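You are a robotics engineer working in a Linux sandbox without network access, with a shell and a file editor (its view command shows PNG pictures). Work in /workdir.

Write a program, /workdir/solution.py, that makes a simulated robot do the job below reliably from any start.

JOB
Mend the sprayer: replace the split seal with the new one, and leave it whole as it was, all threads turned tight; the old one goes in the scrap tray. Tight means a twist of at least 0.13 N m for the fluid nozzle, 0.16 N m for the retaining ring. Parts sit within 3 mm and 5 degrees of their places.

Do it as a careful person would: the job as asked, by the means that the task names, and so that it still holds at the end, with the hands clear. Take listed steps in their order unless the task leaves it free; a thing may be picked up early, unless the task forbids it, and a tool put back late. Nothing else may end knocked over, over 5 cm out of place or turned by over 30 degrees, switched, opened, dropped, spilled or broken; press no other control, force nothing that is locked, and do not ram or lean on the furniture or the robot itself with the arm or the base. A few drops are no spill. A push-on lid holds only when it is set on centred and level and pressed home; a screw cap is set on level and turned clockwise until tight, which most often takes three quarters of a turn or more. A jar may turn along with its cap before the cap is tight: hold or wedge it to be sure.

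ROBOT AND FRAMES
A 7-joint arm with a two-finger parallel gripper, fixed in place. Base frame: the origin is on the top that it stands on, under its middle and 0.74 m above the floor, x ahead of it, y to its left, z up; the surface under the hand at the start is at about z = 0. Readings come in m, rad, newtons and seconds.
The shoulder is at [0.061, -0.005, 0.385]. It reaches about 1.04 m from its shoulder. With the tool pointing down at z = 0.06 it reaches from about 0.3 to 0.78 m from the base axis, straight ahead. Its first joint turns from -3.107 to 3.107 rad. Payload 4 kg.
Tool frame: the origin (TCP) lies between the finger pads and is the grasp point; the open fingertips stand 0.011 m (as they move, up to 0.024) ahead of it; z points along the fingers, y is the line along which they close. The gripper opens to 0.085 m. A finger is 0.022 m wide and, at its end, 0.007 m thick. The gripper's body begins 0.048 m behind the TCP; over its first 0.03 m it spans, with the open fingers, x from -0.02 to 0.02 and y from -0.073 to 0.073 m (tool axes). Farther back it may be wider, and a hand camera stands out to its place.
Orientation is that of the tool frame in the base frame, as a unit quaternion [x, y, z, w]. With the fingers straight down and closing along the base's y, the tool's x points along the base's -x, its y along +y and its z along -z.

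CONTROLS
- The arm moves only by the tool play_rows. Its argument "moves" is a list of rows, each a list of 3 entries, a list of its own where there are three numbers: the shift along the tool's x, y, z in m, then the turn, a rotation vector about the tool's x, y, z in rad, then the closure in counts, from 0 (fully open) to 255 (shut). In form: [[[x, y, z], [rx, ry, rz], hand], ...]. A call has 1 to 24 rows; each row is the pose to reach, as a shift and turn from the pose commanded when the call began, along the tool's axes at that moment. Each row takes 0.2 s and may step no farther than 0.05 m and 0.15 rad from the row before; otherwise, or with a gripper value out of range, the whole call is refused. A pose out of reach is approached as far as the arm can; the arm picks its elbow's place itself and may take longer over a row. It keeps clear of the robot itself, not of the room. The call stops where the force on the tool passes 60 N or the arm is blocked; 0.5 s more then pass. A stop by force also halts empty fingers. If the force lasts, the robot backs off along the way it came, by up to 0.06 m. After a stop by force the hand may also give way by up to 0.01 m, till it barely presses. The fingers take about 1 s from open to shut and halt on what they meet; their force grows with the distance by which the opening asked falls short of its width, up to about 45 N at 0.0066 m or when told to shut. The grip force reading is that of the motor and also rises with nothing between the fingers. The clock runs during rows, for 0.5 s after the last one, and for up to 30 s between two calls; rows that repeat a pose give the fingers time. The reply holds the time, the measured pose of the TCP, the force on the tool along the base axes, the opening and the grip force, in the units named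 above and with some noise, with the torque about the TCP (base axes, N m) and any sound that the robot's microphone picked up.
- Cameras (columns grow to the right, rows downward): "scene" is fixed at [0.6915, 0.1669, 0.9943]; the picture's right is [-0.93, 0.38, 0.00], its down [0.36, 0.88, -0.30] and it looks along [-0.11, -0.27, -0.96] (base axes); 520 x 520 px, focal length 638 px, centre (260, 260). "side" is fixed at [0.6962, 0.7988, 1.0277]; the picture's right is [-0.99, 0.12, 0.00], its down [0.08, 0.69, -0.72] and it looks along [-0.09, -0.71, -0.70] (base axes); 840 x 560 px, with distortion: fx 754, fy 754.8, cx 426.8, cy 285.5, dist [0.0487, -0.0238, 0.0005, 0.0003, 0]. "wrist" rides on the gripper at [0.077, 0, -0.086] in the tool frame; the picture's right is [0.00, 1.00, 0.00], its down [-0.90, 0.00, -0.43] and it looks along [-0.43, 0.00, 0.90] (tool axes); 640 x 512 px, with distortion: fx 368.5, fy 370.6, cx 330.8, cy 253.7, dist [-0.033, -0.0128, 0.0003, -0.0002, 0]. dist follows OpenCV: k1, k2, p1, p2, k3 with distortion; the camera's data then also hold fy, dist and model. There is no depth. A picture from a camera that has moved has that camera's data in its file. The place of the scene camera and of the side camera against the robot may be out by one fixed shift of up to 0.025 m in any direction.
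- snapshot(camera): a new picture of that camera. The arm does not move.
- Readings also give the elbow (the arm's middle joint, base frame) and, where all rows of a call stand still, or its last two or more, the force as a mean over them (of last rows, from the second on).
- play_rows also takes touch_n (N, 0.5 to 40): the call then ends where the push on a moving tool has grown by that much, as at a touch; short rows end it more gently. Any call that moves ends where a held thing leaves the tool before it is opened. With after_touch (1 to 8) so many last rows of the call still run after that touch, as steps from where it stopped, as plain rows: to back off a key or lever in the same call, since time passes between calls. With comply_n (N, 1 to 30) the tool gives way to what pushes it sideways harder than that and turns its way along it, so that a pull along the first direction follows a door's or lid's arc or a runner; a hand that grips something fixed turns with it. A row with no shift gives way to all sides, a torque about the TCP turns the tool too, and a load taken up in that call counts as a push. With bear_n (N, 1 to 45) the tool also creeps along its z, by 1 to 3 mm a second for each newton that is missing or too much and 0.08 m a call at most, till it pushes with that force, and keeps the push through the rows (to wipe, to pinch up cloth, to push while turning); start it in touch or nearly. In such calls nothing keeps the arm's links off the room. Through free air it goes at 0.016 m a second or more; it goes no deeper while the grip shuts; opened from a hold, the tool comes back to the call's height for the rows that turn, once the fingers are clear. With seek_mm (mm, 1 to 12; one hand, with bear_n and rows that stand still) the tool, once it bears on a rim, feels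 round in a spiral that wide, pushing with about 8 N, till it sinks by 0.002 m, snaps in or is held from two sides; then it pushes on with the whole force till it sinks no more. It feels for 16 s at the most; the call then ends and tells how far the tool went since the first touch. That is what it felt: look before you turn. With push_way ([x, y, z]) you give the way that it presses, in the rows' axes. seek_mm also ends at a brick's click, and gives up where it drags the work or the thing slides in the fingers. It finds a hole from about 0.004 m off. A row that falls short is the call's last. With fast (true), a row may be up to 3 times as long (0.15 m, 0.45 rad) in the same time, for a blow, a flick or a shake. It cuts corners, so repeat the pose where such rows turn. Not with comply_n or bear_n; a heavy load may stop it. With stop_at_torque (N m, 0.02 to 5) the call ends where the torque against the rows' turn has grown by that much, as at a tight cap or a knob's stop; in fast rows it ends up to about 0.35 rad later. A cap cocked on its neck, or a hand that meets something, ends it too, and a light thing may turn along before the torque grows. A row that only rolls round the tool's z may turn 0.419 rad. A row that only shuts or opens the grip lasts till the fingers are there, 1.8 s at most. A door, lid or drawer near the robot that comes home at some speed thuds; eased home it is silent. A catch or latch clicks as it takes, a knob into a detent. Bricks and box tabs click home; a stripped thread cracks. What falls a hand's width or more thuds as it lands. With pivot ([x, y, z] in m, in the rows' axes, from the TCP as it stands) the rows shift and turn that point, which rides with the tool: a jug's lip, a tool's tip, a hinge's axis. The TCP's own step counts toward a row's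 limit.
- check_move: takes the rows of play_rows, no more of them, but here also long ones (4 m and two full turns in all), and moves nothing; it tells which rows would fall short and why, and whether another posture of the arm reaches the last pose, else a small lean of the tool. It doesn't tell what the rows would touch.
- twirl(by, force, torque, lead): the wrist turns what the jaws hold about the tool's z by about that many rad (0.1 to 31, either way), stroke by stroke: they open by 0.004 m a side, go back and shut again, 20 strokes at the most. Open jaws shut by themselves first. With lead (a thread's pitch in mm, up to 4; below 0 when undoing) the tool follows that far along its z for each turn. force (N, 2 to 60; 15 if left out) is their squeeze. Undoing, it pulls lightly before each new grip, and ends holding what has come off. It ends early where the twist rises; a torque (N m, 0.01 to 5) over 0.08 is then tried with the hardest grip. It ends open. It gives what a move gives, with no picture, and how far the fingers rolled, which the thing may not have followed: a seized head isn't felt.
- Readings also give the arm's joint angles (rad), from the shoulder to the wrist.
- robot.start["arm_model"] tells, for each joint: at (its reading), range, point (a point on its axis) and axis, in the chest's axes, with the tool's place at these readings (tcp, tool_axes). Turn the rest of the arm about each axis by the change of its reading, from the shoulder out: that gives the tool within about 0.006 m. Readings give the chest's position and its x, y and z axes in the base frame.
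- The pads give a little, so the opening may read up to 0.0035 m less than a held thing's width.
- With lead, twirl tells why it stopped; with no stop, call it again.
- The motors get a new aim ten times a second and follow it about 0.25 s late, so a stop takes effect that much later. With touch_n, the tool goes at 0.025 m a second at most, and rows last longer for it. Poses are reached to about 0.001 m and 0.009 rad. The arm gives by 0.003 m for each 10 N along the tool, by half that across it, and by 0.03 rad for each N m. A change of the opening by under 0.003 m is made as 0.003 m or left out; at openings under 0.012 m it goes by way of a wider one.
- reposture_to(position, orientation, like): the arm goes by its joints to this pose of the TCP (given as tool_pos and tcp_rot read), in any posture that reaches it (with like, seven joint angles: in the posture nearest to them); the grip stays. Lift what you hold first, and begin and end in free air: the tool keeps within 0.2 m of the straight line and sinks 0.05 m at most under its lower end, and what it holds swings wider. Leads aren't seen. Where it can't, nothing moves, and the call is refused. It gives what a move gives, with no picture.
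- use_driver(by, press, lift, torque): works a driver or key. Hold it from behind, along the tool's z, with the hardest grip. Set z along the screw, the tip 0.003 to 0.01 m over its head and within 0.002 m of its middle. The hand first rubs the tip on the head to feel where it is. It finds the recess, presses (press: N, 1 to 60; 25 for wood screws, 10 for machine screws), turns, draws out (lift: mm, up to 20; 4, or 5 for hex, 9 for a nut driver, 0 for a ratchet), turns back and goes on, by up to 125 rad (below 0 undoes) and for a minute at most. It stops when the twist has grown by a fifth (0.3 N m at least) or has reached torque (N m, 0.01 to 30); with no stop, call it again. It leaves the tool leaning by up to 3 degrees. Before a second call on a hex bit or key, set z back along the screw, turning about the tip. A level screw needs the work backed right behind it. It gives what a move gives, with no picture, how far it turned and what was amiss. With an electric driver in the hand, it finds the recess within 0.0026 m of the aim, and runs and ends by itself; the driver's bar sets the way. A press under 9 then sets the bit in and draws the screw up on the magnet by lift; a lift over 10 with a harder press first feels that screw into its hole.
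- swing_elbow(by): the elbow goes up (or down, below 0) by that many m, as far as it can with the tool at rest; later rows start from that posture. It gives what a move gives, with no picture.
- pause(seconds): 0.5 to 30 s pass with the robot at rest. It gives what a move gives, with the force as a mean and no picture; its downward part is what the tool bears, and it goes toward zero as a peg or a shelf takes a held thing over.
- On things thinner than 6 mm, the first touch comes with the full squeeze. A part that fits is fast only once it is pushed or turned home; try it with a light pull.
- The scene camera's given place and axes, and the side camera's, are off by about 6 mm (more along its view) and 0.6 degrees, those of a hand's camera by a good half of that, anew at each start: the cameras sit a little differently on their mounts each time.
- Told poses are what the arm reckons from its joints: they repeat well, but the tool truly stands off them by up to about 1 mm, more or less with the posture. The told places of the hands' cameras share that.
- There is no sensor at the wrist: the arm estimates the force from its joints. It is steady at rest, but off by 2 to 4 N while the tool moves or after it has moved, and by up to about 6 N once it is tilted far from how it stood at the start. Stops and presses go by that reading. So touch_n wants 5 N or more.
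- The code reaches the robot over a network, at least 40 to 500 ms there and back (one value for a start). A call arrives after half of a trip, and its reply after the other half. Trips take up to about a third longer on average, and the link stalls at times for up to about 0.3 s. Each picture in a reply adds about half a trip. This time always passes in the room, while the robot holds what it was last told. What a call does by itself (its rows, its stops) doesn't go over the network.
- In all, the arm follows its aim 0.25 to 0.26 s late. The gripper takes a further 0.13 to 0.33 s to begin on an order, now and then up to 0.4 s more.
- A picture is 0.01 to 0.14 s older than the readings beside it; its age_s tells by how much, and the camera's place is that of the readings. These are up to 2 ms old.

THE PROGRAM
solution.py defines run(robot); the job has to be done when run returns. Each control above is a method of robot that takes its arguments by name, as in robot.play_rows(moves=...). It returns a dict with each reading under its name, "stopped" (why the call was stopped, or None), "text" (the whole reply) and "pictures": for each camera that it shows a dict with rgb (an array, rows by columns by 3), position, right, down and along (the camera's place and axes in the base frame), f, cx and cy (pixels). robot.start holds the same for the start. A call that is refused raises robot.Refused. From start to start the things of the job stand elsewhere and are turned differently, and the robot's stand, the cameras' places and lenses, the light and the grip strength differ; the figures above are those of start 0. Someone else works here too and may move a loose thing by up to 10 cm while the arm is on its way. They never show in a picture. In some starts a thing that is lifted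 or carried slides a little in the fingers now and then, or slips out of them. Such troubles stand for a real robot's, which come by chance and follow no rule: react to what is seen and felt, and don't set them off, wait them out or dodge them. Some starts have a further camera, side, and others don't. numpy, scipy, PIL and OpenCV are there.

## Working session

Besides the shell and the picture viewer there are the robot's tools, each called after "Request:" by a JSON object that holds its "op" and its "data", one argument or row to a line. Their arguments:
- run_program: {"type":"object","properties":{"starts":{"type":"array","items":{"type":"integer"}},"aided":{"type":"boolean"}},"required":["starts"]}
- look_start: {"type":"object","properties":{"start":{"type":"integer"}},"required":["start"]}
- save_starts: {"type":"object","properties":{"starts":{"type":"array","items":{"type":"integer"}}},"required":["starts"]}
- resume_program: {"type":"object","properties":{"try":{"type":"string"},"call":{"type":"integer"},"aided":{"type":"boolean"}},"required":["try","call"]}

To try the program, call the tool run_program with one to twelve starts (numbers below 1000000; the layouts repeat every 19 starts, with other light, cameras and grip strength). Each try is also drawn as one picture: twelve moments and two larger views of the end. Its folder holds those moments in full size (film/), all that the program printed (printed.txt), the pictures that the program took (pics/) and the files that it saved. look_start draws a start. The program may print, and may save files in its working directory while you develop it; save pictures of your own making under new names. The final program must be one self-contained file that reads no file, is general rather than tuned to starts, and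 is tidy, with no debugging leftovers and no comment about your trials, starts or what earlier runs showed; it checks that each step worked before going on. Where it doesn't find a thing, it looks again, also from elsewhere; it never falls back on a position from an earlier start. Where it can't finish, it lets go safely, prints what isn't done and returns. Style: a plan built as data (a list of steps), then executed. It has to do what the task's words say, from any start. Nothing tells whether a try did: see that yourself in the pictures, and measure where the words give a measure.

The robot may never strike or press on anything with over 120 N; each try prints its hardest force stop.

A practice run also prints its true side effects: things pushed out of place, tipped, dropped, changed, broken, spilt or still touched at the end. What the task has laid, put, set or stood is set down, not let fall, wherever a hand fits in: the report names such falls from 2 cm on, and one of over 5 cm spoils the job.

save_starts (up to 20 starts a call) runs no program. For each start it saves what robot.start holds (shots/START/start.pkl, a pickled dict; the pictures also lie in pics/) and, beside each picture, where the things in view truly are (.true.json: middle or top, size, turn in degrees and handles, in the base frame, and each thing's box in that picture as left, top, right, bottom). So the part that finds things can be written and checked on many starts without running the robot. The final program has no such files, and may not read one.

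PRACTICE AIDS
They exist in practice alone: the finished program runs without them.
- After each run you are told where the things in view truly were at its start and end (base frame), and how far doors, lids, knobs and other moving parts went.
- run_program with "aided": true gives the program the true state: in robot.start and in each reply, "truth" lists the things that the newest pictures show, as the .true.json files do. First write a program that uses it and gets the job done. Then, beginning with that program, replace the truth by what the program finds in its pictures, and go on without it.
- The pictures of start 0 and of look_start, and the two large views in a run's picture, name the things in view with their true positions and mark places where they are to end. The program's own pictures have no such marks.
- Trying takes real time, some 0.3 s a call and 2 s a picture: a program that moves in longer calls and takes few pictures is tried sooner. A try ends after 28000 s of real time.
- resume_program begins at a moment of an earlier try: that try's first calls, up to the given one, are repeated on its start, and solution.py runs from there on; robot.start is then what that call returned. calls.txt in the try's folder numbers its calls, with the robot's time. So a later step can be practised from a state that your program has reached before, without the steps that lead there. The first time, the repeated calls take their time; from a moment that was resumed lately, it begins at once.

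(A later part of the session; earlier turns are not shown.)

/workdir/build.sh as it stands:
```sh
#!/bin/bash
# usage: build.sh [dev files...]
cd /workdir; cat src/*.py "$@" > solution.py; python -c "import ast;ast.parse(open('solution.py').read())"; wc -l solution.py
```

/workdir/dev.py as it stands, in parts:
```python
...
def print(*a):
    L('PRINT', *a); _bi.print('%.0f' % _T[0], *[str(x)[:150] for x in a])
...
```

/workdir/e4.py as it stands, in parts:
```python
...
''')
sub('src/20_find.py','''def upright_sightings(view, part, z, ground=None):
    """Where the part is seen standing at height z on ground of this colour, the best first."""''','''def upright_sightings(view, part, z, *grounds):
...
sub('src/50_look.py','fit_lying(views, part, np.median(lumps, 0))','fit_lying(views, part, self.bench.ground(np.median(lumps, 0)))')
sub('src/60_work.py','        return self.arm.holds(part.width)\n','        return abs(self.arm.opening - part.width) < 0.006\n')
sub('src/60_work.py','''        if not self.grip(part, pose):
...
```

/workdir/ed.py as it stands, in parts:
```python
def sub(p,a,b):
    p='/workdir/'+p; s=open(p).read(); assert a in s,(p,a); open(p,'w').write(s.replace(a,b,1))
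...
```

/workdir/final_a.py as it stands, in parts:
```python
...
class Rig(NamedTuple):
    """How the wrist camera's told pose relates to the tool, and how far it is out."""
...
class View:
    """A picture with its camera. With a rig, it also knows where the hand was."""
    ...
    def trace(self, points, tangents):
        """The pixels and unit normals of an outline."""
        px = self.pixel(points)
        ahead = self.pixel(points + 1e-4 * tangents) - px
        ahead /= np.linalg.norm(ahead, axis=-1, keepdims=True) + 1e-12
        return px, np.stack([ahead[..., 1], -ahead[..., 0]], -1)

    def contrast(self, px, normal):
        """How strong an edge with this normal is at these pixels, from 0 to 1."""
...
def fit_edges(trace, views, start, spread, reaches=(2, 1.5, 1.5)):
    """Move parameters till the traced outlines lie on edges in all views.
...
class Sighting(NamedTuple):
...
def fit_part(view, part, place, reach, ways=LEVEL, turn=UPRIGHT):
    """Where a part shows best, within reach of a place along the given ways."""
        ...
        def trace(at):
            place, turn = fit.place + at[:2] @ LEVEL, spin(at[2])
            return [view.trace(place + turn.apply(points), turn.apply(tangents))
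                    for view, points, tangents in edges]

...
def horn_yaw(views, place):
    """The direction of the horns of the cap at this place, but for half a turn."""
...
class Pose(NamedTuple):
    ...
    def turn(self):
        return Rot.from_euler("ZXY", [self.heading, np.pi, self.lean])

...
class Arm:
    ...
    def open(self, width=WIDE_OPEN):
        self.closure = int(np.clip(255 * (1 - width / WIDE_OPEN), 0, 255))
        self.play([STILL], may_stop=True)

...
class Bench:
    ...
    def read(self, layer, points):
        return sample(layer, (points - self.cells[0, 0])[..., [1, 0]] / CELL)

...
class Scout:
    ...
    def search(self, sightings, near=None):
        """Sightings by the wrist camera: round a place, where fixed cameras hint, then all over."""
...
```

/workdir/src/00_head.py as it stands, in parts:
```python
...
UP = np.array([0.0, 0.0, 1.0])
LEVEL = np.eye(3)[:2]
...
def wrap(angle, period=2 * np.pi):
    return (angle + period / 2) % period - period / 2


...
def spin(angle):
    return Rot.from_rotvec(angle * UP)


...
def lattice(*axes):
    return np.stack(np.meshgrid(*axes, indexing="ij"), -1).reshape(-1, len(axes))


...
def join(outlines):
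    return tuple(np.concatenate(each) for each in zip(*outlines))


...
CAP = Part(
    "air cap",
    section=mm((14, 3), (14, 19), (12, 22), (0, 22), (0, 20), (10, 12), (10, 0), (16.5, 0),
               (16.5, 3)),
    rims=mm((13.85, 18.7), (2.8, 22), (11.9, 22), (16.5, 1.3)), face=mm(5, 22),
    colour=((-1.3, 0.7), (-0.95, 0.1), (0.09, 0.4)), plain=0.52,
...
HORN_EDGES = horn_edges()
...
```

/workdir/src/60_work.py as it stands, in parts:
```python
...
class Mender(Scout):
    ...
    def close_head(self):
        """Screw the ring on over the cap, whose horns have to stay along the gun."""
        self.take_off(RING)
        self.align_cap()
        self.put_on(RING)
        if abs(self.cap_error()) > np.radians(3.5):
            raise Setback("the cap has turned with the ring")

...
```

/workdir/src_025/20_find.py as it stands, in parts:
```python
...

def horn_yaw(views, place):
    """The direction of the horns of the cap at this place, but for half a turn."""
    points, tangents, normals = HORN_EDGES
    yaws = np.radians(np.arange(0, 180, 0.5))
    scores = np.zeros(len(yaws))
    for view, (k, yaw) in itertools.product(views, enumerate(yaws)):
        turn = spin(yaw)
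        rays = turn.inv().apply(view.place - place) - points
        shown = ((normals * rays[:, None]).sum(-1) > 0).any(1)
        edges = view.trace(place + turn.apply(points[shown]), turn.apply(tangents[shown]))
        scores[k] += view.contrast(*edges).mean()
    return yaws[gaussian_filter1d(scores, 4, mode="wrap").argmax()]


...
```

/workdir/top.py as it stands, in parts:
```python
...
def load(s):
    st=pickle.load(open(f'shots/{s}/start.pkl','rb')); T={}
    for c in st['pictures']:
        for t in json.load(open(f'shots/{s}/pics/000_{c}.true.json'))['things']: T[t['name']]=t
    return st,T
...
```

Request:
{"op": "run_program", "data": {
  "starts": [208,202],
  "aided": true
}}

```text
start 208: the program ran to its end; ended at 787 s after 402 calls; force stops 0; side effects: none; picture: runs/031_start208/film.png
truly, at the start (base frame, m): new seal middle [0.706, 0.008, 0.004], turned 3.0 degrees; air cap middle [0.548, 0.053, 0.13], turned 135.0 degrees; retaining ring middle [0.548, 0.053, 0.107], turned 135.0 degrees; gun scrap top [0.185, 0.292, 0.004], turned 140.0 degrees
truly, at the end (base frame, m): new seal middle [0.547, 0.053, 0.102], turned 8.0 degrees; air cap middle [0.549, 0.053, 0.13], turned 134.0 degrees; fluid nozzle middle [0.548, 0.053, 0.126], turned 37.0 degrees; retaining ring middle [0.548, 0.053, 0.107], turned 57.0 degrees; split seal middle [0.182, 0.292, 0.008], turned -160.0 degrees; gun scrap top [0.185, 0.292, 0.004], turned 140.0 degrees; gun leaflet middle [0.388, -0.206, 0.133], turned 153.0 degrees
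787 The sprayer is mended.

start 202: the program ran to its end; ended at 1029 s after 509 calls; force stops 0; side effects: none; picture: runs/031_start202/film.png
truly, at the start (base frame, m): new seal middle [0.406, 0.038, 0.004], turned -101.0 degrees; air cap middle [0.275, 0.4, 0.13], turned 90.0 degrees; fluid nozzle middle [0.275, 0.4, 0.126], turned 90.0 degrees; retaining ring middle [0.275, 0.4, 0.107], turned 90.0 degrees; gun scrap top [0.301, 0.738, 0.004], turned 95.0 degrees
truly, at the end (base frame, m): new seal middle [0.275, 0.4, 0.102], turned -45.0 degrees; air cap middle [0.275, 0.401, 0.13], turned 90.0 degrees; fluid nozzle middle [0.275, 0.4, 0.126], turned -4.0 degrees; retaining ring middle [0.275, 0.4, 0.107], turned 11.0 degrees; split seal middle [0.298, 0.746, 0.008], turned 100.0 degrees; gun scrap top [0.301, 0.738, 0.004], turned 95.0 degrees; gun leaflet middle [-0.056, 0.47, 0.133], turned 101.0 degrees
205 Setback (take off the air cap): stopped in row 5: the held thing left the tool; the commanded pose is now the measured one
1029 The sprayer is mended.
```

```bash
cd /workdir && grep -h "GUN\|cap_error" runs/031_start208/log.txt runs/031_start202/log.txt; python - <<'EOF'
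import glob,re,numpy as np
E=[]
for f in sorted(glob.glob('runs/0[23]*/log.txt')):
    g=None
    for l in open(f):
        m=re.search(r'GUN \[.*?\] (\S+) \S+ \(\[.*?\], (\S+),',l)
        if m: g=float(m[1]); gt=float(m[2])
        m=re.search(r'cap_error  -> (\S+) \(\[.*?\], (\S+),',l)
        if m and g is not None:
            est=np.degrees(float(m[1]))+g; e=(est-float(m[2])+90)%180-90; E.append((round(e,1),f[5:-8],round((g-gt+90)%180-90,1)))
e=np.array([x[0] for x in E]); print(len(e),e.mean(),e.std(),np.histogram(e,np.arange(-6,6.1,.5))[0]); print([x for x in E if abs(x[0])>1.2]); print(max(abs(x[2]) for x in E))
EOF
```

```text
  53.9 #32 GUN [ 0.5481  0.0534 -0.    ] 135.02499782303354 0.6913521245314324 ([0.548, 0.053, 0.13], 135.0, 0)
 610.4 #311 cap_error  -> 0.0694 ([0.547, 0.054, 0.13], 139.0, 0)
 641.8 #328 cap_error  -> -0.0092 ([0.548, 0.054, 0.13], 135.0, 0)
 781.6 #399 cap_error  -> -0.0179 ([0.549, 0.053, 0.13], 134.0, 0)
  55.9 #32 GUN [ 0.2754  0.4001 -0.0002] 90.00735994186158 0.6994858523504635 ([0.275, 0.4, 0.13], 90.0, 0)
 782.3 #367 cap_error  -> -1.1520 ([0.275, 0.4, 0.13], 24.0, 0)
 816.2 #384 cap_error  -> -0.0089 ([0.275, 0.401, 0.13], 90.0, 0)
1023.4 #506 cap_error  -> -0.0089 ([0.275, 0.401, 0.13], 90.0, 0)
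105 0.05238095238095238 0.7619642833893185 [ 0  0  0  0  0  0  0  1  0  3 10 19 29 29 11  1  1  0  1  0  0  0  0  0]
[(np.float64(-1.5), '020_start107', -0.1), (np.float64(3.0), '020_start109', -0.0), (np.float64(-1.5), '023_start118', 0.2), (np.float64(-2.5), '025_start141', 0.1), (np.float64(-1.5), '027_start156', 0.1), (np.float64(2.0), '027_start158', 0.1), (np.float64(1.5), '027_start158', 0.1)]
0.5
```

```bash
cd /workdir && cat > h1.py <<'EOF'
import pickle,json,cv2,sys,numpy as np
exec(''.join(open(f).read() for f in sorted(__import__('glob').glob('src/*.py'))))
rig,gun,tint,_,_=pickle.load(open('runs/031_start208/cal.pkl','rb')); rig=Rig(*rig); gun=Sighting(*gun)
def V(n):
    j=json.load(open('runs/030_start208/pics/%d_wrist.json'%n)); j['rgb']=cv2.imread('runs/030_start208/pics/%d_wrist.png'%n)[...,::-1]
    return View(j,rig,0.085,tint)
seat=gun.place+CAP.seat*UP
for a,b in ((355,358),(361,364),(429,433),(436,439)):
    vs=[V(a),V(b)]
    print(a,b,np.degrees(horn_yaw(vs,seat)),[np.degrees(horn_yaw([v],seat)) for v in vs],[((fit_part(v,CAP,seat,0.003).place-seat)*1000).round(2) for v in vs])
EOF
python h1.py
```

```text
355 358 138.0 [np.float64(136.5), np.float64(139.5)] [array([-0.66, -0.7 ,  0.  ]), array([-0.35, -0.25,  0.  ])]
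361 364 136.0 [np.float64(135.5), np.float64(136.0)] [array([-0.57, -0.53,  0.  ]), array([-0.76, -0.59,  0.  ])]
429 433 139.0 [np.float64(139.0), np.float64(138.5)] [array([0.39, 0.37, 0.  ]), array([0.16, 0.21, 0.  ])]
436 439 138.5 [np.float64(138.5), np.float64(138.5)] [array([0.14, 0.2 , 0.  ]), array([0.27, 0.52, 0.  ])]
```

```bash
cd /workdir && cat > h2.py <<'EOF'
import pickle,json,cv2,sys,re,glob,numpy as np
exec(''.join(open(f).read() for f in sorted(glob.glob('src/*.py'))))
def cases():
    for d in sorted(glob.glob('runs/02[0-9]*')+glob.glob('runs/03*')):
        try: L=open(d+'/log.txt').read().split('\n'); rig,gun,tint,_,_=pickle.load(open(d+'/cal.pkl','rb'))
        except Exception: continue
        rig=Rig(*rig); gun=Sighting(*gun); ps=sorted(int(f[-8:-4]) for f in glob.glob(d+'/p0*.pkl'))
        for l in L:
            m=re.search(r'#(\d+) cap_error  -> (\S+) \(\[.*?\], (\S+),',l)
            if m:
                two=[p for p in ps if p<=int(m[1])][-2:]
                yield d[5:]+'#'+m[1],[View(pickle.load(open(d+'/p%04d.pkl'%p,'rb'))[0],rig,0.085,tint) for p in two],gun.place+CAP.seat*UP,float(m[3])
    rig,gun,tint,_,_=pickle.load(open('runs/031_start208/cal.pkl','rb')); rig=Rig(*rig); gun=Sighting(*gun)
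    def V(n):
        j=json.load(open('runs/030_start208/pics/%d_wrist.json'%n)); j['rgb']=cv2.imread('runs/030_start208/pics/%d_wrist.png'%n)[...,::-1]
        return View(j,rig,0.085,tint)
    for a,b in ((355,358),(361,364),(429,433),(436,439)): yield 'u208#%d'%a,[V(a),V(b)],gun.place+CAP.seat*UP,140.
def shown(view,place,turn):
    points,tangents,normals=HORN_EDGES
    rays=turn.inv().apply(view.place-place)-points
    s=((normals*rays[:,None]).sum(-1)>0).any(1)
    return turn.apply(points[s]),turn.apply(tangents[s])
def centred(views,place):
    return np.mean([fit_part(v,CAP,place,0.002).place for v in views],0)
def A(views,place): return horn_yaw(views,centred(views,place))
def B(views,place):
    place=centred(views,place); y=horn_yaw(views,place); E=[shown(v,place,spin(y)) for v in views]
    def tr(at): return [v.trace(place+at[:3]+spin(at[3]).apply(p),spin(at[3]).apply(t)) for v,(p,t) in zip(views,E)]
    at,_=fit_edges(tr,views,np.zeros(4),[.0005]*3+[.05]); return y+at[3]
def C(views,place):
    ys=[horn_yaw([v],fit_part(v,CAP,place,0.002).place) for v in views]; return ys[0]+wrap(ys[1]-ys[0],np.pi)/2
def D(views,place):
    y=horn_yaw(views,place); S=lattice(*[np.arange(-.0012,.00121,.0003)]*2)@LEVEL; ys=y+np.radians(np.arange(-8,8.1,.5)); sc=np.zeros(len(ys))
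    for v in views:
        for k,a in enumerate(ys):
            p,t=shown(v,place,spin(a)); sc[k]+=v.contrast(*v.trace(place+p+S[:,None],t)).mean(1).max()
    return ys[gaussian_filter1d(sc,2,mode='nearest').argmax()]
R=[]
for n,vs,pl,t in cases():
    r=[np.degrees(wrap(f(vs,pl)-np.radians(t),np.pi)) for f in (horn_yaw,A,B,C,D)]; R.append(r)
    if np.abs(r).max()>1.4: print(n,np.round(r,1),flush=True)
R=np.array(R); print(len(R),R.mean(0).round(2),R.std(0).round(2),np.abs(R).max(0).round(1))
EOF
time python h2.py
```

```text
020_start107#464 [-1.5 -0.5 -0.1 -0.8 -0.5]
020_start109#587 [ 3.  -1.  -1.  -0.5 -0.5]
021_start110#538 [1.  1.  0.8 0.8 1.5]
023_start118#404 [-1.5 -1.  -1.  -1.5 -1. ]
025_start141#327 [-1.  -1.  -1.7 -1.  -1.5]
025_start141#387 [-2.5 -1.  -1.2 -1.2 -1.5]
025_start143#365 [ 0.   1.5  0.1  0.8 -0.5]
025_start145#416 [-1.  -1.5 -2.2  0.3  0.5]
025_start146#415 [ 1.   1.   1.8 -0.5  0. ]
025_start146#432 [1.  0.5 2.3 0.8 0.5]
025_start146#492 [1.  1.5 1.1 1.  0.5]
025_start149#396 [-1.  -1.  -1.4 -0.5  0. ]
025_start150#338 [ 0.  -0.5 -2.   0.5  0.5]
027_start152#408 [-0.5 -1.  -1.6 -0.5 -0.5]
027_start155#342 [ 0.  -1.  -1.7 -1.  -1.5]
027_start156#313 [-1.  -1.  -1.3 -1.  -1.5]
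027_start156#385 [-1.5 -1.  -1.  -1.2 -1.5]
027_start158#386 [2.  2.  0.9 1.8 1.5]
027_start158#403 [1.5 1.  0.4 0.8 0. ]
027_start162#456 [ 0.  -0.5  0.   0.3  2. ]
u208#355 [-2.  -0.5 -0.9 -1.  -1.5]
u208#361 [-4.  -1.5 -1.3 -1.5 -1.5]
u208#429 [-1.  -1.  -1.2 -1.2 -1.5]
u208#436 [-1.5 -1.  -1.8 -1.  -1.5]
109 [-0.03 -0.08 -0.35 -0.01 -0.03] [0.88 0.64 0.78 0.61 0.72] [4.  2.  2.3 1.8 2. ]
real	1m12.560s
user	1m12.227s
sys	0m0.216s
```

```bash
cd /workdir && python - <<'EOF'
from ed import sub
sub('src/20_find.py', '''def horn_yaw(views, place):
    """The direction of the horns of the cap at this place, but for half a turn."""
    points, tangents, normals = HORN_EDGES
''', '''def horn_yaw(views, seat):
    """The direction of the horns of the cap, which has some play on its seat."""
    place = np.mean([fit_part(view, CAP, seat, 0.002).place for view in views], 0)
    points, tangents, normals = HORN_EDGES
''')
sub('src/60_work.py', 'np.radians(3.5)', 'np.radians(3)')
EOF
python h1.py; ./build.sh && cp solution.py final_b.py
```

```text
355 358 139.5 [np.float64(138.0), np.float64(140.0)] [array([-0.66, -0.7 ,  0.  ]), array([-0.35, -0.25,  0.  ])]
361 364 138.5 [np.float64(139.5), np.float64(137.5)] [array([-0.57, -0.53,  0.  ]), array([-0.76, -0.59,  0.  ])]
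429 433 139.0 [np.float64(139.5), np.float64(138.0)] [array([0.39, 0.37, 0.  ]), array([0.16, 0.21, 0.  ])]
436 439 139.0 [np.float64(138.5), np.float64(139.5)] [array([0.14, 0.2 , 0.  ]), array([0.27, 0.52, 0.  ])]
1504 solution.py
```

Request:
{"op": "run_program", "data": {
  "starts": [212,213,214,215,216,217,218,219,220,221,222,223]
}}

```text
start 212: the program ran to its end; ended at 745 s after 454 calls; force stops 0; side effects: none; picture: runs/032_start212/film.png
truly, at the start (base frame, m): new seal middle [0.656, -0.167, 0.004], turned -12.0 degrees; air cap middle [0.654, -0.053, 0.13], turned 135.0 degrees; retaining ring middle [0.654, -0.053, 0.107], turned 135.0 degrees; gun scrap top [0.417, 0.216, 0.004], turned 175.0 degrees; scrap tray middle [0.417, 0.216, 0.013], turned 175.0 degrees
truly, at the end (base frame, m): new seal middle [0.654, -0.053, 0.102], turned -33.0 degrees; air cap middle [0.655, -0.053, 0.13], turned 135.0 degrees; fluid nozzle middle [0.654, -0.053, 0.126], turned 36.0 degrees; retaining ring middle [0.654, -0.053, 0.107], turned 53.0 degrees; split seal middle [0.415, 0.215, 0.008], turned 171.0 degrees; gun scrap top [0.417, 0.216, 0.004], turned 175.0 degrees; gun leaflet middle [0.453, -0.349, 0.133], turned 130.0 degrees
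The sprayer is mended.

start 213: the program ran to its end; ended at 891 s after 525 calls; force stops 0; side effects: none; picture: runs/032_start213/film.png
truly, at the start (base frame, m): new seal middle [0.717, 0.05, 0.004], turned -92.0 degrees; air cap middle [0.583, 0.018, 0.13], turned 135.0 degrees; fluid nozzle middle [0.583, 0.018, 0.126], turned 135.0 degrees; retaining ring middle [0.583, 0.018, 0.107], turned 135.0 degrees; gun scrap top [0.258, 0.212, 0.004], turned 146.0 degrees; gun leaflet middle [0.489, -0.274, 0.133], turned 132.0 degrees
truly, at the end (base frame, m): new seal middle [0.584, 0.018, 0.102], turned -95.0 degrees; air cap middle [0.584, 0.018, 0.13], turned 135.0 degrees; fluid nozzle middle [0.583, 0.018, 0.126], turned 41.0 degrees; retaining ring middle [0.583, 0.018, 0.107], turned 57.0 degrees; split seal middle [0.255, 0.208, 0.008], turned -179.0 degrees; gun scrap top [0.258, 0.212, 0.004], turned 146.0 degrees; gun leaflet middle [0.489, -0.274, 0.133], turned 132.0 degrees
Setback (put on the air cap): stopped in row 8: the held thing left the tool; the commanded pose is now the measured one
Setback (line up the cap and screw the retaining ring on tight): the retaining ring doesn't go on
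Setback (line up the cap and screw the retaining ring on tight): the retaining ring has slid in the fingers
The sprayer is mended.

start 214: the program ran to its end; ended at 731 s after 431 calls; force stops 0; side effects: none; picture: runs/032_start214/film.png
truly, at the start (base frame, m): new seal middle [0.756, -0.201, 0.004], turned -62.0 degrees; air cap middle [0.5, -0.225, 0.13], turned -180.0 degrees; retaining ring middle [0.5, -0.225, 0.107], turned 180.0 degrees; gun scrap top [0.158, -0.419, 0.004], turned 175.0 degrees
truly, at the end (base frame, m): new seal middle [0.5, -0.225, 0.102], turned -74.0 degrees; air cap middle [0.501, -0.225, 0.13], turned -180.0 degrees; fluid nozzle middle [0.5, -0.225, 0.126], turned 82.0 degrees; retaining ring middle [0.5, -0.225, 0.107], turned 101.0 degrees; split seal middle [0.16, -0.417, 0.008], turned 85.0 degrees; gun scrap top [0.158, -0.419, 0.004], turned 175.0 degrees
The sprayer is mended.

start 215: the program ran to its end; ended at 872 s after 436 calls; force stops 0; side effects: none; picture: runs/032_start215/film.png
truly, at the start (base frame, m): new seal middle [0.196, -0.275, 0.004], turned -64.0 degrees; air cap middle [0.477, 0.018, 0.13], turned 45.0 degrees; retaining ring middle [0.477, 0.018, 0.107], turned 45.0 degrees; gun scrap top [0.658, 0.355, 0.004], turned 77.0 degrees; gun leaflet middle [0.274, 0.299, 0.133], turned 50.0 degrees
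truly, at the end (base frame, m): new seal middle [0.478, 0.017, 0.102], turned -29.0 degrees; air cap middle [0.478, 0.018, 0.13], turned 45.0 degrees; fluid nozzle middle [0.477, 0.018, 0.126], turned -56.0 degrees; retaining ring middle [0.477, 0.018, 0.107], turned -33.0 degrees; split seal middle [0.66, 0.357, 0.008], turned 74.0 degrees; gun scrap top [0.659, 0.355, 0.004], turned 77.0 degrees; gun leaflet middle [0.274, 0.299, 0.133], turned 50.0 degrees
The sprayer is mended.

start 216: the program ran to its end; ended at 799 s after 499 calls; force stops 0; side effects: none; picture: runs/032_start216/film.png
truly, at the start (base frame, m): new seal middle [0.137, 0.83, 0.004], turned 10.0 degrees; air cap middle [0.225, 0.5, 0.13], turned -90.0 degrees; retaining ring middle [0.225, 0.5, 0.107], turned -90.0 degrees; gun scrap top [0.325, 0.144, 0.004], turned -115.0 degrees
truly, at the end (base frame, m): new seal middle [0.226, 0.5, 0.102], turned -4.0 degrees; air cap middle [0.225, 0.5, 0.13], turned -90.0 degrees; fluid nozzle middle [0.225, 0.5, 0.126], turned 174.0 degrees; retaining ring middle [0.225, 0.5, 0.107], turned -167.0 degrees; split seal middle [0.326, 0.14, 0.008], turned -134.0 degrees; gun scrap top [0.325, 0.144, 0.004], turned -115.0 degrees
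The sprayer is mended.

start 217: the program ran to its end; ended at 771 s after 414 calls; force stops 0; side effects: none; picture: runs/032_start217/film.png
truly, at the start (base frame, m): new seal middle [0.621, -0.047, 0.004], turned 29.0 degrees; air cap middle [0.583, 0.018, 0.13], turned 135.0 degrees; retaining ring middle [0.583, 0.018, 0.107], turned 135.0 degrees; gun scrap top [0.345, 0.229, 0.004], turned 112.0 degrees; scrap tray middle [0.345, 0.229, 0.013], turned 112.0 degrees
truly, at the end (base frame, m): new seal middle [0.584, 0.018, 0.102], turned 169.0 degrees; air cap middle [0.584, 0.018, 0.13], turned 136.0 degrees; fluid nozzle middle [0.583, 0.018, 0.126], turned 42.0 degrees; retaining ring middle [0.583, 0.018, 0.107], turned 58.0 degrees; split seal middle [0.343, 0.229, 0.008], turned 173.0 degrees; gun scrap top [0.345, 0.229, 0.004], turned 112.0 degrees; gun leaflet middle [0.339, -0.189, 0.133], turned 127.0 degrees
The sprayer is mended.

start 218: the program ran to its end; ended at 986 s after 520 calls; force stops 0; side effects: none; picture: runs/032_start218/film.png
truly, at the start (base frame, m): new seal middle [0.642, 0.383, 0.004], turned 89.0 degrees; air cap middle [0.583, 0.265, 0.13], turned -135.0 degrees; retaining ring middle [0.583, 0.265, 0.107], turned -135.0 degrees; gun scrap top [0.484, -0.057, 0.004], turned -152.0 degrees
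truly, at the end (base frame, m): new seal middle [0.584, 0.266, 0.102], turned 80.0 degrees; air cap middle [0.583, 0.265, 0.13], turned -136.0 degrees; fluid nozzle middle [0.583, 0.265, 0.126], turned -18.0 degrees; retaining ring middle [0.583, 0.265, 0.107], turned 147.0 degrees; gun scrap top [0.484, -0.057, 0.004], turned -152.0 degrees; gun leaflet middle [0.806, -0.03, 0.133], turned -130.0 degrees
The sprayer is mended.

start 219: the program ran to its end; ended at 827 s after 421 calls; force stops 0; side effects: none; picture: runs/032_start219/film.png
truly, at the start (base frame, m): new seal middle [0.001, 0.358, 0.004], turned 124.0 degrees; air cap middle [0.4, 0.225, 0.13], turned 0.0 degrees; retaining ring middle [0.4, 0.225, 0.107], turned 0.0 degrees; gun scrap top [0.748, 0.209, 0.004], turned 15.0 degrees
truly, at the end (base frame, m): new seal middle [0.4, 0.226, 0.102], turned 57.0 degrees; air cap middle [0.4, 0.225, 0.13], turned 0.0 degrees; fluid nozzle middle [0.4, 0.225, 0.126], turned -118.0 degrees; retaining ring middle [0.4, 0.225, 0.107], turned -77.0 degrees; split seal middle [0.752, 0.211, 0.008], turned -18.0 degrees; gun scrap top [0.749, 0.21, 0.004], turned 15.0 degrees
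The sprayer is mended.

start 220: the program ran to its end; ended at 977 s after 492 calls; force stops 0; side effects: none; picture: runs/032_start220/film.png
truly, at the start (base frame, m): new seal middle [0.051, -0.441, 0.004], turned -59.0 degrees; air cap middle [0.35, -0.325, 0.13], turned 0.0 degrees; retaining ring middle [0.35, -0.325, 0.107], turned 0.0 degrees; gun scrap top [0.664, -0.18, 0.004], turned 4.0 degrees
truly, at the end (base frame, m): new seal middle [0.35, -0.326, 0.102], turned -18.0 degrees; air cap middle [0.35, -0.325, 0.13], turned -4.0 degrees; fluid nozzle middle [0.35, -0.325, 0.126], turned -96.0 degrees; retaining ring middle [0.35, -0.325, 0.107], turned 133.0 degrees; split seal middle [0.664, -0.178, 0.008], turned -14.0 degrees; gun scrap top [0.664, -0.18, 0.004], turned 4.0 degrees; gun leaflet middle [0.467, 0.027, 0.133], turned 8.0 degrees
Setback (put on the air baffle): the air baffle has slid in the fingers
Setback (put on the air cap): stopped in row 5: the held thing left the tool; the commanded pose is now the measured one
The sprayer is mended.

start 221: the program ran to its end; ended at 685 s after 394 calls; force stops 0; side effects: none; picture: runs/032_start221/film.png
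truly, at the start (base frame, m): new seal middle [0.406, 0.038, 0.004], turned -101.0 degrees; air cap middle [0.275, 0.4, 0.13], turned 90.0 degrees; fluid nozzle middle [0.275, 0.4, 0.126], turned 90.0 degrees; retaining ring middle [0.275, 0.4, 0.107], turned 90.0 degrees; gun scrap top [0.3, 0.738, 0.004], turned 95.0 degrees
truly, at the end (base frame, m): new seal middle [0.275, 0.4, 0.102], turned -45.0 degrees; air cap middle [0.275, 0.4, 0.13], turned 90.0 degrees; fluid nozzle middle [0.275, 0.4, 0.126], turned -6.0 degrees; retaining ring middle [0.275, 0.4, 0.107], turned 11.0 degrees; split seal middle [0.299, 0.749, 0.008], turned 100.0 degrees; gun scrap top [0.301, 0.738, 0.004], turned 95.0 degrees; gun leaflet middle [-0.056, 0.47, 0.133], turned 101.0 degrees
The sprayer is mended.

start 222: the program ran to its end; ended at 909 s after 421 calls; force stops 0; side effects: none; picture: runs/032_start222/film.png
truly, at the start (base frame, m): new seal middle [0.701, -0.251, 0.004], turned 70.0 degrees; air cap middle [0.513, 0.089, 0.13], turned 135.0 degrees; fluid nozzle middle [0.513, 0.089, 0.126], turned 135.0 degrees; retaining ring middle [0.513, 0.089, 0.107], turned 135.0 degrees; gun scrap top [0.14, 0.233, 0.004], turned 121.0 degrees
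truly, at the end (base frame, m): new seal middle [0.513, 0.088, 0.102], turned -33.0 degrees; air cap middle [0.513, 0.089, 0.13], turned 135.0 degrees; fluid nozzle middle [0.513, 0.089, 0.126], turned 16.0 degrees; retaining ring middle [0.513, 0.089, 0.107], turned 64.0 degrees; split seal middle [0.134, 0.229, 0.008], turned -178.0 degrees; gun scrap top [0.14, 0.233, 0.004], turned 121.0 degrees; gun leaflet middle [0.364, -0.243, 0.133], turned 122.0 degrees
Setback (screw the fluid nozzle on tight): the fluid nozzle has slid in the fingers
The sprayer is mended.

start 223: the program ran to its end; ended at 867 s after 479 calls; force stops 0; side effects: none; picture: runs/032_start223/film.png
truly, at the start (base frame, m): new seal middle [0.358, 0.341, 0.004], turned 131.0 degrees; air cap middle [0.4, 0.225, 0.13], turned 0.0 degrees; retaining ring middle [0.4, 0.225, 0.107], turned 0.0 degrees; gun scrap top [0.792, 0.298, 0.004], turned 28.0 degrees
truly, at the end (base frame, m): new seal middle [0.4, 0.224, 0.102], turned 114.0 degrees; air cap middle [0.4, 0.225, 0.13], turned 0.0 degrees; fluid nozzle middle [0.4, 0.225, 0.126], turned 112.0 degrees; retaining ring middle [0.4, 0.225, 0.107], turned -77.0 degrees; split seal middle [0.804, 0.302, 0.008], turned -12.0 degrees; gun scrap top [0.793, 0.298, 0.004], turned 28.0 degrees; gun leaflet middle [0.411, 0.567, 0.133], turned 2.0 degrees
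The sprayer is mended.
```

View /workdir/runs/032_start218/film.png

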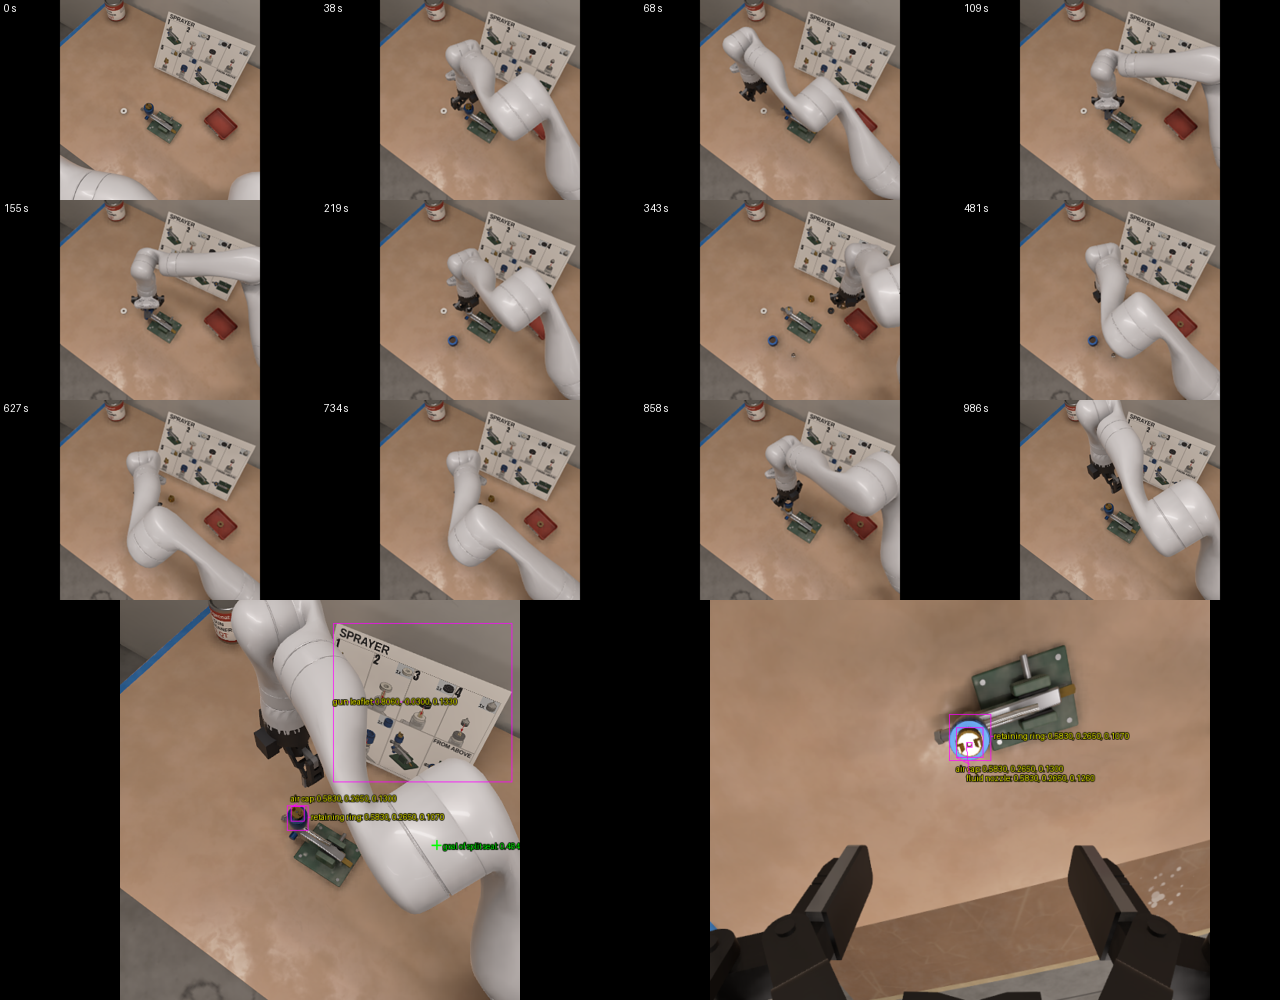

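```bash
cd /workdir; ./build.sh dev.py
```

```text
1588 solution.py
```

Request:
{"op": "run_program", "data": {
  "starts": [163,164,165,166,167,168,169,170,171,172,173,174],
  "aided": true
}}

```text
start 163: the program ran to its end; ended at 738 s after 437 calls; force stops 0; side effects: none; picture: runs/033_start163/film.png
truly, at the start (base frame, m): new seal middle [0.051, -0.441, 0.004], turned -59.0 degrees; air cap middle [0.35, -0.325, 0.13], turned 0.0 degrees; retaining ring middle [0.35, -0.325, 0.107], turned 0.0 degrees; gun scrap top [0.664, -0.18, 0.004], turned 4.0 degrees
truly, at the end (base frame, m): new seal middle [0.35, -0.325, 0.102], turned -17.0 degrees; air cap middle [0.35, -0.325, 0.13], turned 0.0 degrees; fluid nozzle middle [0.35, -0.325, 0.126], turned -97.0 degrees; retaining ring middle [0.35, -0.325, 0.107], turned -81.0 degrees; split seal middle [0.664, -0.178, 0.008], turned -15.0 degrees; gun scrap top [0.664, -0.18, 0.004], turned 4.0 degrees; gun leaflet middle [0.467, 0.027, 0.133], turned 8.0 degrees
738 The sprayer is mended.

start 164: the program ran to its end; ended at 865 s after 453 calls; force stops 0; side effects: none; picture: runs/033_start164/film.png
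truly, at the start (base frame, m): new seal middle [0.406, 0.038, 0.004], turned -101.0 degrees; air cap middle [0.275, 0.4, 0.13], turned 90.0 degrees; fluid nozzle middle [0.275, 0.4, 0.126], turned 90.0 degrees; retaining ring middle [0.275, 0.4, 0.107], turned 90.0 degrees; gun scrap top [0.301, 0.738, 0.004], turned 95.0 degrees
truly, at the end (base frame, m): new seal middle [0.275, 0.4, 0.102], turned -45.0 degrees; air cap middle [0.275, 0.4, 0.13], turned 90.0 degrees; fluid nozzle middle [0.275, 0.4, 0.126], turned -8.0 degrees; retaining ring middle [0.275, 0.4, 0.107], turned 5.0 degrees; split seal middle [0.299, 0.746, 0.008], turned 100.0 degrees; gun scrap top [0.301, 0.738, 0.004], turned 95.0 degrees; gun leaflet middle [-0.056, 0.47, 0.133], turned 101.0 degrees
598 Setback (put on the air cap): stopped in row 4: the held thing left the tool; the commanded pose is now the measured one
865 The sprayer is mended.

start 165: the program ran to its end; ended at 1134 s after 569 calls; force stops 0; side effects: none; picture: runs/033_start165/film.png
truly, at the start (base frame, m): new seal middle [0.701, -0.251, 0.004], turned 70.0 degrees; air cap middle [0.513, 0.089, 0.13], turned 135.0 degrees; fluid nozzle middle [0.513, 0.089, 0.126], turned 135.0 degrees; retaining ring middle [0.513, 0.089, 0.107], turned 135.0 degrees; gun scrap top [0.14, 0.233, 0.004], turned 121.0 degrees; gun leaflet middle [0.364, -0.243, 0.133], turned 122.0 degrees
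truly, at the end (base frame, m): new seal middle [0.513, 0.088, 0.102], turned 58.0 degrees; air cap middle [0.513, 0.088, 0.13], turned 135.0 degrees; fluid nozzle middle [0.513, 0.089, 0.126], turned 37.0 degrees; retaining ring middle [0.513, 0.089, 0.107], turned -157.0 degrees; split seal middle [0.135, 0.228, 0.008], turned -178.0 degrees; gun scrap top [0.14, 0.233, 0.004], turned 121.0 degrees; gun leaflet middle [0.364, -0.243, 0.133], turned 122.0 degrees
849 Setback (line up the cap and screw the retaining ring on tight): the cap has turned with the ring
1134 The sprayer is mended.

start 166: the program ran to its end; ended at 780 s after 480 calls; force stops 0; side effects: none; picture: runs/033_start166/film.png
truly, at the start (base frame, m): new seal middle [0.358, 0.341, 0.004], turned 131.0 degrees; air cap middle [0.4, 0.225, 0.13], turned 0.0 degrees; retaining ring middle [0.4, 0.225, 0.107], turned 0.0 degrees; gun scrap top [0.792, 0.298, 0.004], turned 28.0 degrees; gun leaflet middle [0.411, 0.567, 0.133], turned 2.0 degrees
truly, at the end (base frame, m): new seal middle [0.4, 0.225, 0.102], turned 115.0 degrees; air cap middle [0.4, 0.225, 0.13], turned 0.0 degrees; fluid nozzle middle [0.4, 0.225, 0.126], turned -99.0 degrees; retaining ring middle [0.4, 0.225, 0.107], turned -79.0 degrees; split seal middle [0.804, 0.302, 0.008], turned -12.0 degrees; gun scrap top [0.793, 0.298, 0.004], turned 28.0 degrees; gun leaflet middle [0.411, 0.567, 0.133], turned 2.0 degrees
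780 The sprayer is mended.

start 167: the program ran to its end; ended at 728 s after 422 calls; force stops 0; side effects: none; picture: runs/033_start167/film.png
truly, at the start (base frame, m): new seal middle [0.782, -0.408, 0.004], turned -110.0 degrees; air cap middle [0.619, -0.159, 0.13], turned 135.0 degrees; retaining ring middle [0.619, -0.159, 0.107], turned 135.0 degrees; gun scrap top [0.408, 0.003, 0.004], turned 142.0 degrees; scrap tray middle [0.408, 0.003, 0.013], turned 142.0 degrees
truly, at the end (base frame, m): new seal middle [0.619, -0.159, 0.102], turned -95.0 degrees; air cap middle [0.619, -0.159, 0.13], turned 137.0 degrees; fluid nozzle middle [0.619, -0.159, 0.126], turned 40.0 degrees; retaining ring middle [0.619, -0.159, 0.107], turned 60.0 degrees; split seal middle [0.406, 0.004, 0.008], turned 151.0 degrees; gun scrap top [0.408, 0.003, 0.004], turned 142.0 degrees; gun leaflet middle [0.312, -0.318, 0.133], turned 148.0 degrees; scrap tray middle [0.408, 0.003, 0.013], turned 142.0 degrees
728 The sprayer is mended.

start 168: the program ran to its end; ended at 777 s after 405 calls; force stops 0; side effects: none; picture: runs/033_start168/film.png
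truly, at the start (base frame, m): new seal middle [0.3, -0.029, 0.004], turned 101.0 degrees; air cap middle [0.325, 0.35, 0.13], turned 90.0 degrees; retaining ring middle [0.325, 0.35, 0.107], turned 90.0 degrees; gun scrap top [0.322, 0.631, 0.004], turned 116.0 degrees; gun leaflet middle [0.0, 0.47, 0.133], turned 102.0 degrees
truly, at the end (base frame, m): new seal middle [0.325, 0.35, 0.102], turned 159.0 degrees; air cap middle [0.326, 0.35, 0.13], turned 90.0 degrees; fluid nozzle middle [0.325, 0.35, 0.126], turned -8.0 degrees; retaining ring middle [0.325, 0.35, 0.107], turned 12.0 degrees; split seal middle [0.322, 0.629, 0.008], turned 105.0 degrees; gun scrap top [0.322, 0.631, 0.004], turned 116.0 degrees; gun leaflet middle [0.0, 0.47, 0.133], turned 102.0 degrees; scrap tray middle [0.322, 0.631, 0.013], turned 116.0 degrees
777 The sprayer is mended.

start 169: the program ran to its end; ended at 1008 s after 577 calls; force stops 0; side effects: none; picture: runs/033_start169/film.png
truly, at the start (base frame, m): new seal middle [0.607, -0.283, 0.004], turned -48.0 degrees; air cap middle [0.5, -0.225, 0.13], turned -180.0 degrees; retaining ring middle [0.5, -0.225, 0.107], turned 180.0 degrees; gun scrap top [0.212, -0.398, 0.004], turned -163.0 degrees
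truly, at the end (base frame, m): new seal middle [0.499, -0.225, 0.102], turned -44.0 degrees; air cap middle [0.5, -0.225, 0.13], turned -180.0 degrees; fluid nozzle middle [0.5, -0.225, 0.126], turned 77.0 degrees; retaining ring middle [0.5, -0.225, 0.107], turned 103.0 degrees; gun scrap top [0.212, -0.398, 0.004], turned -163.0 degrees
1008 The sprayer is mended.

start 170: the program ran to its end; ended at 793 s after 391 calls; force stops 0; side effects: none; picture: runs/033_start170/film.png
truly, at the start (base frame, m): new seal middle [0.706, 0.008, 0.004], turned 3.0 degrees; air cap middle [0.548, 0.053, 0.13], turned 135.0 degrees; retaining ring middle [0.548, 0.053, 0.107], turned 135.0 degrees; gun scrap top [0.185, 0.292, 0.004], turned 140.0 degrees; gun leaflet middle [0.388, -0.206, 0.133], turned 153.0 degrees
truly, at the end (base frame, m): new seal middle [0.548, 0.053, 0.102], turned 8.0 degrees; air cap middle [0.549, 0.053, 0.13], turned 136.0 degrees; fluid nozzle middle [0.548, 0.053, 0.126], turned 36.0 degrees; retaining ring middle [0.548, 0.053, 0.107], turned 58.0 degrees; split seal middle [0.18, 0.291, 0.008], turned -163.0 degrees; gun scrap top [0.185, 0.292, 0.004], turned 140.0 degrees; gun leaflet middle [0.388, -0.206, 0.133], turned 153.0 degrees
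792 The sprayer is mended.

start 171: the program ran to its end; ended at 775 s after 458 calls; force stops 0; side effects: none; picture: runs/033_start171/film.png
truly, at the start (base frame, m): new seal middle [0.656, -0.217, 0.004], turned -150.0 degrees; air cap middle [0.619, -0.088, 0.13], turned 135.0 degrees; retaining ring middle [0.619, -0.088, 0.107], turned 135.0 degrees; gun scrap top [0.391, 0.065, 0.004], turned 144.0 degrees; scrap tray middle [0.391, 0.065, 0.013], turned 144.0 degrees
truly, at the end (base frame, m): new seal middle [0.619, -0.088, 0.102], turned -141.0 degrees; air cap middle [0.619, -0.088, 0.13], turned 135.0 degrees; fluid nozzle middle [0.619, -0.088, 0.126], turned 36.0 degrees; retaining ring middle [0.619, -0.088, 0.107], turned 55.0 degrees; split seal middle [0.388, 0.064, 0.008], turned 155.0 degrees; gun scrap top [0.391, 0.065, 0.004], turned 144.0 degrees; gun leaflet middle [0.428, -0.281, 0.133], turned 123.0 degrees; scrap tray middle [0.391, 0.065, 0.013], turned 144.0 degrees
775 The sprayer is mended.

start 172: the program ran to its end; ended at 908 s after 545 calls; force stops 0; side effects: none; picture: runs/033_start172/film.png
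truly, at the start (base frame, m): new seal middle [0.296, 0.276, 0.004], turned -133.0 degrees; air cap middle [0.442, -0.124, 0.13], turned -45.0 degrees; fluid nozzle middle [0.442, -0.124, 0.126], turned -45.0 degrees; retaining ring middle [0.442, -0.124, 0.107], turned -45.0 degrees; gun scrap top [0.715, -0.27, 0.004], turned -70.0 degrees
truly, at the end (base frame, m): new seal middle [0.442, -0.124, 0.102], turned 159.0 degrees; air cap middle [0.442, -0.124, 0.13], turned -45.0 degrees; fluid nozzle middle [0.442, -0.124, 0.126], turned -140.0 degrees; retaining ring middle [0.442, -0.124, 0.107], turned 16.0 degrees; split seal middle [0.724, -0.272, 0.008], turned -49.0 degrees; gun scrap top [0.715, -0.27, 0.004], turned -70.0 degrees; gun leaflet middle [0.743, 0.057, 0.133], turned -58.0 degrees
668 Setback (line up the cap and screw the retaining ring on tight): the cap has turned with the ring
908 The sprayer is mended.

start 173: the program ran to its end; ended at 763 s after 445 calls; force stops 0; side effects: none; picture: runs/033_start173/film.png
truly, at the start (base frame, m): new seal middle [0.674, 0.383, 0.004], turned -94.0 degrees; air cap middle [0.583, 0.265, 0.13], turned -135.0 degrees; retaining ring middle [0.583, 0.265, 0.107], turned -135.0 degrees; gun scrap top [0.392, -0.058, 0.004], turned -149.0 degrees; gun leaflet middle [0.813, 0.117, 0.133], turned -139.0 degrees; scrap tray middle [0.392, -0.058, 0.013], turned -149.0 degrees
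truly, at the end (base frame, m): new seal middle [0.584, 0.265, 0.102], turned -102.0 degrees; air cap middle [0.584, 0.265, 0.13], turned -136.0 degrees; fluid nozzle middle [0.583, 0.265, 0.126], turned 126.0 degrees; retaining ring middle [0.583, 0.265, 0.107], turned 147.0 degrees; split seal middle [0.391, -0.061, 0.008], turned -173.0 degrees; gun scrap top [0.392, -0.058, 0.004], turned -149.0 degrees; gun leaflet middle [0.813, 0.117, 0.133], turned -139.0 degrees
763 The sprayer is mended.

start 174: the program ran to its end; ended at 831 s after 412 calls; force stops 0; side effects: none; picture: runs/033_start174/film.png
truly, at the start (base frame, m): new seal middle [0.656, -0.167, 0.004], turned -12.0 degrees; air cap middle [0.654, -0.053, 0.13], turned 135.0 degrees; retaining ring middle [0.654, -0.053, 0.107], turned 135.0 degrees; gun scrap top [0.417, 0.216, 0.004], turned 175.0 degrees; scrap tray middle [0.417, 0.216, 0.013], turned 175.0 degrees
truly, at the end (base frame, m): new seal middle [0.654, -0.052, 0.102], turned -32.0 degrees; air cap middle [0.654, -0.052, 0.13], turned 135.0 degrees; fluid nozzle middle [0.654, -0.053, 0.126], turned 50.0 degrees; retaining ring middle [0.654, -0.053, 0.107], turned 57.0 degrees; split seal middle [0.415, 0.215, 0.008], turned 171.0 degrees; gun scrap top [0.417, 0.216, 0.004], turned 175.0 degrees; gun leaflet middle [0.453, -0.349, 0.133], turned 130.0 degrees
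830 The sprayer is mended.
```

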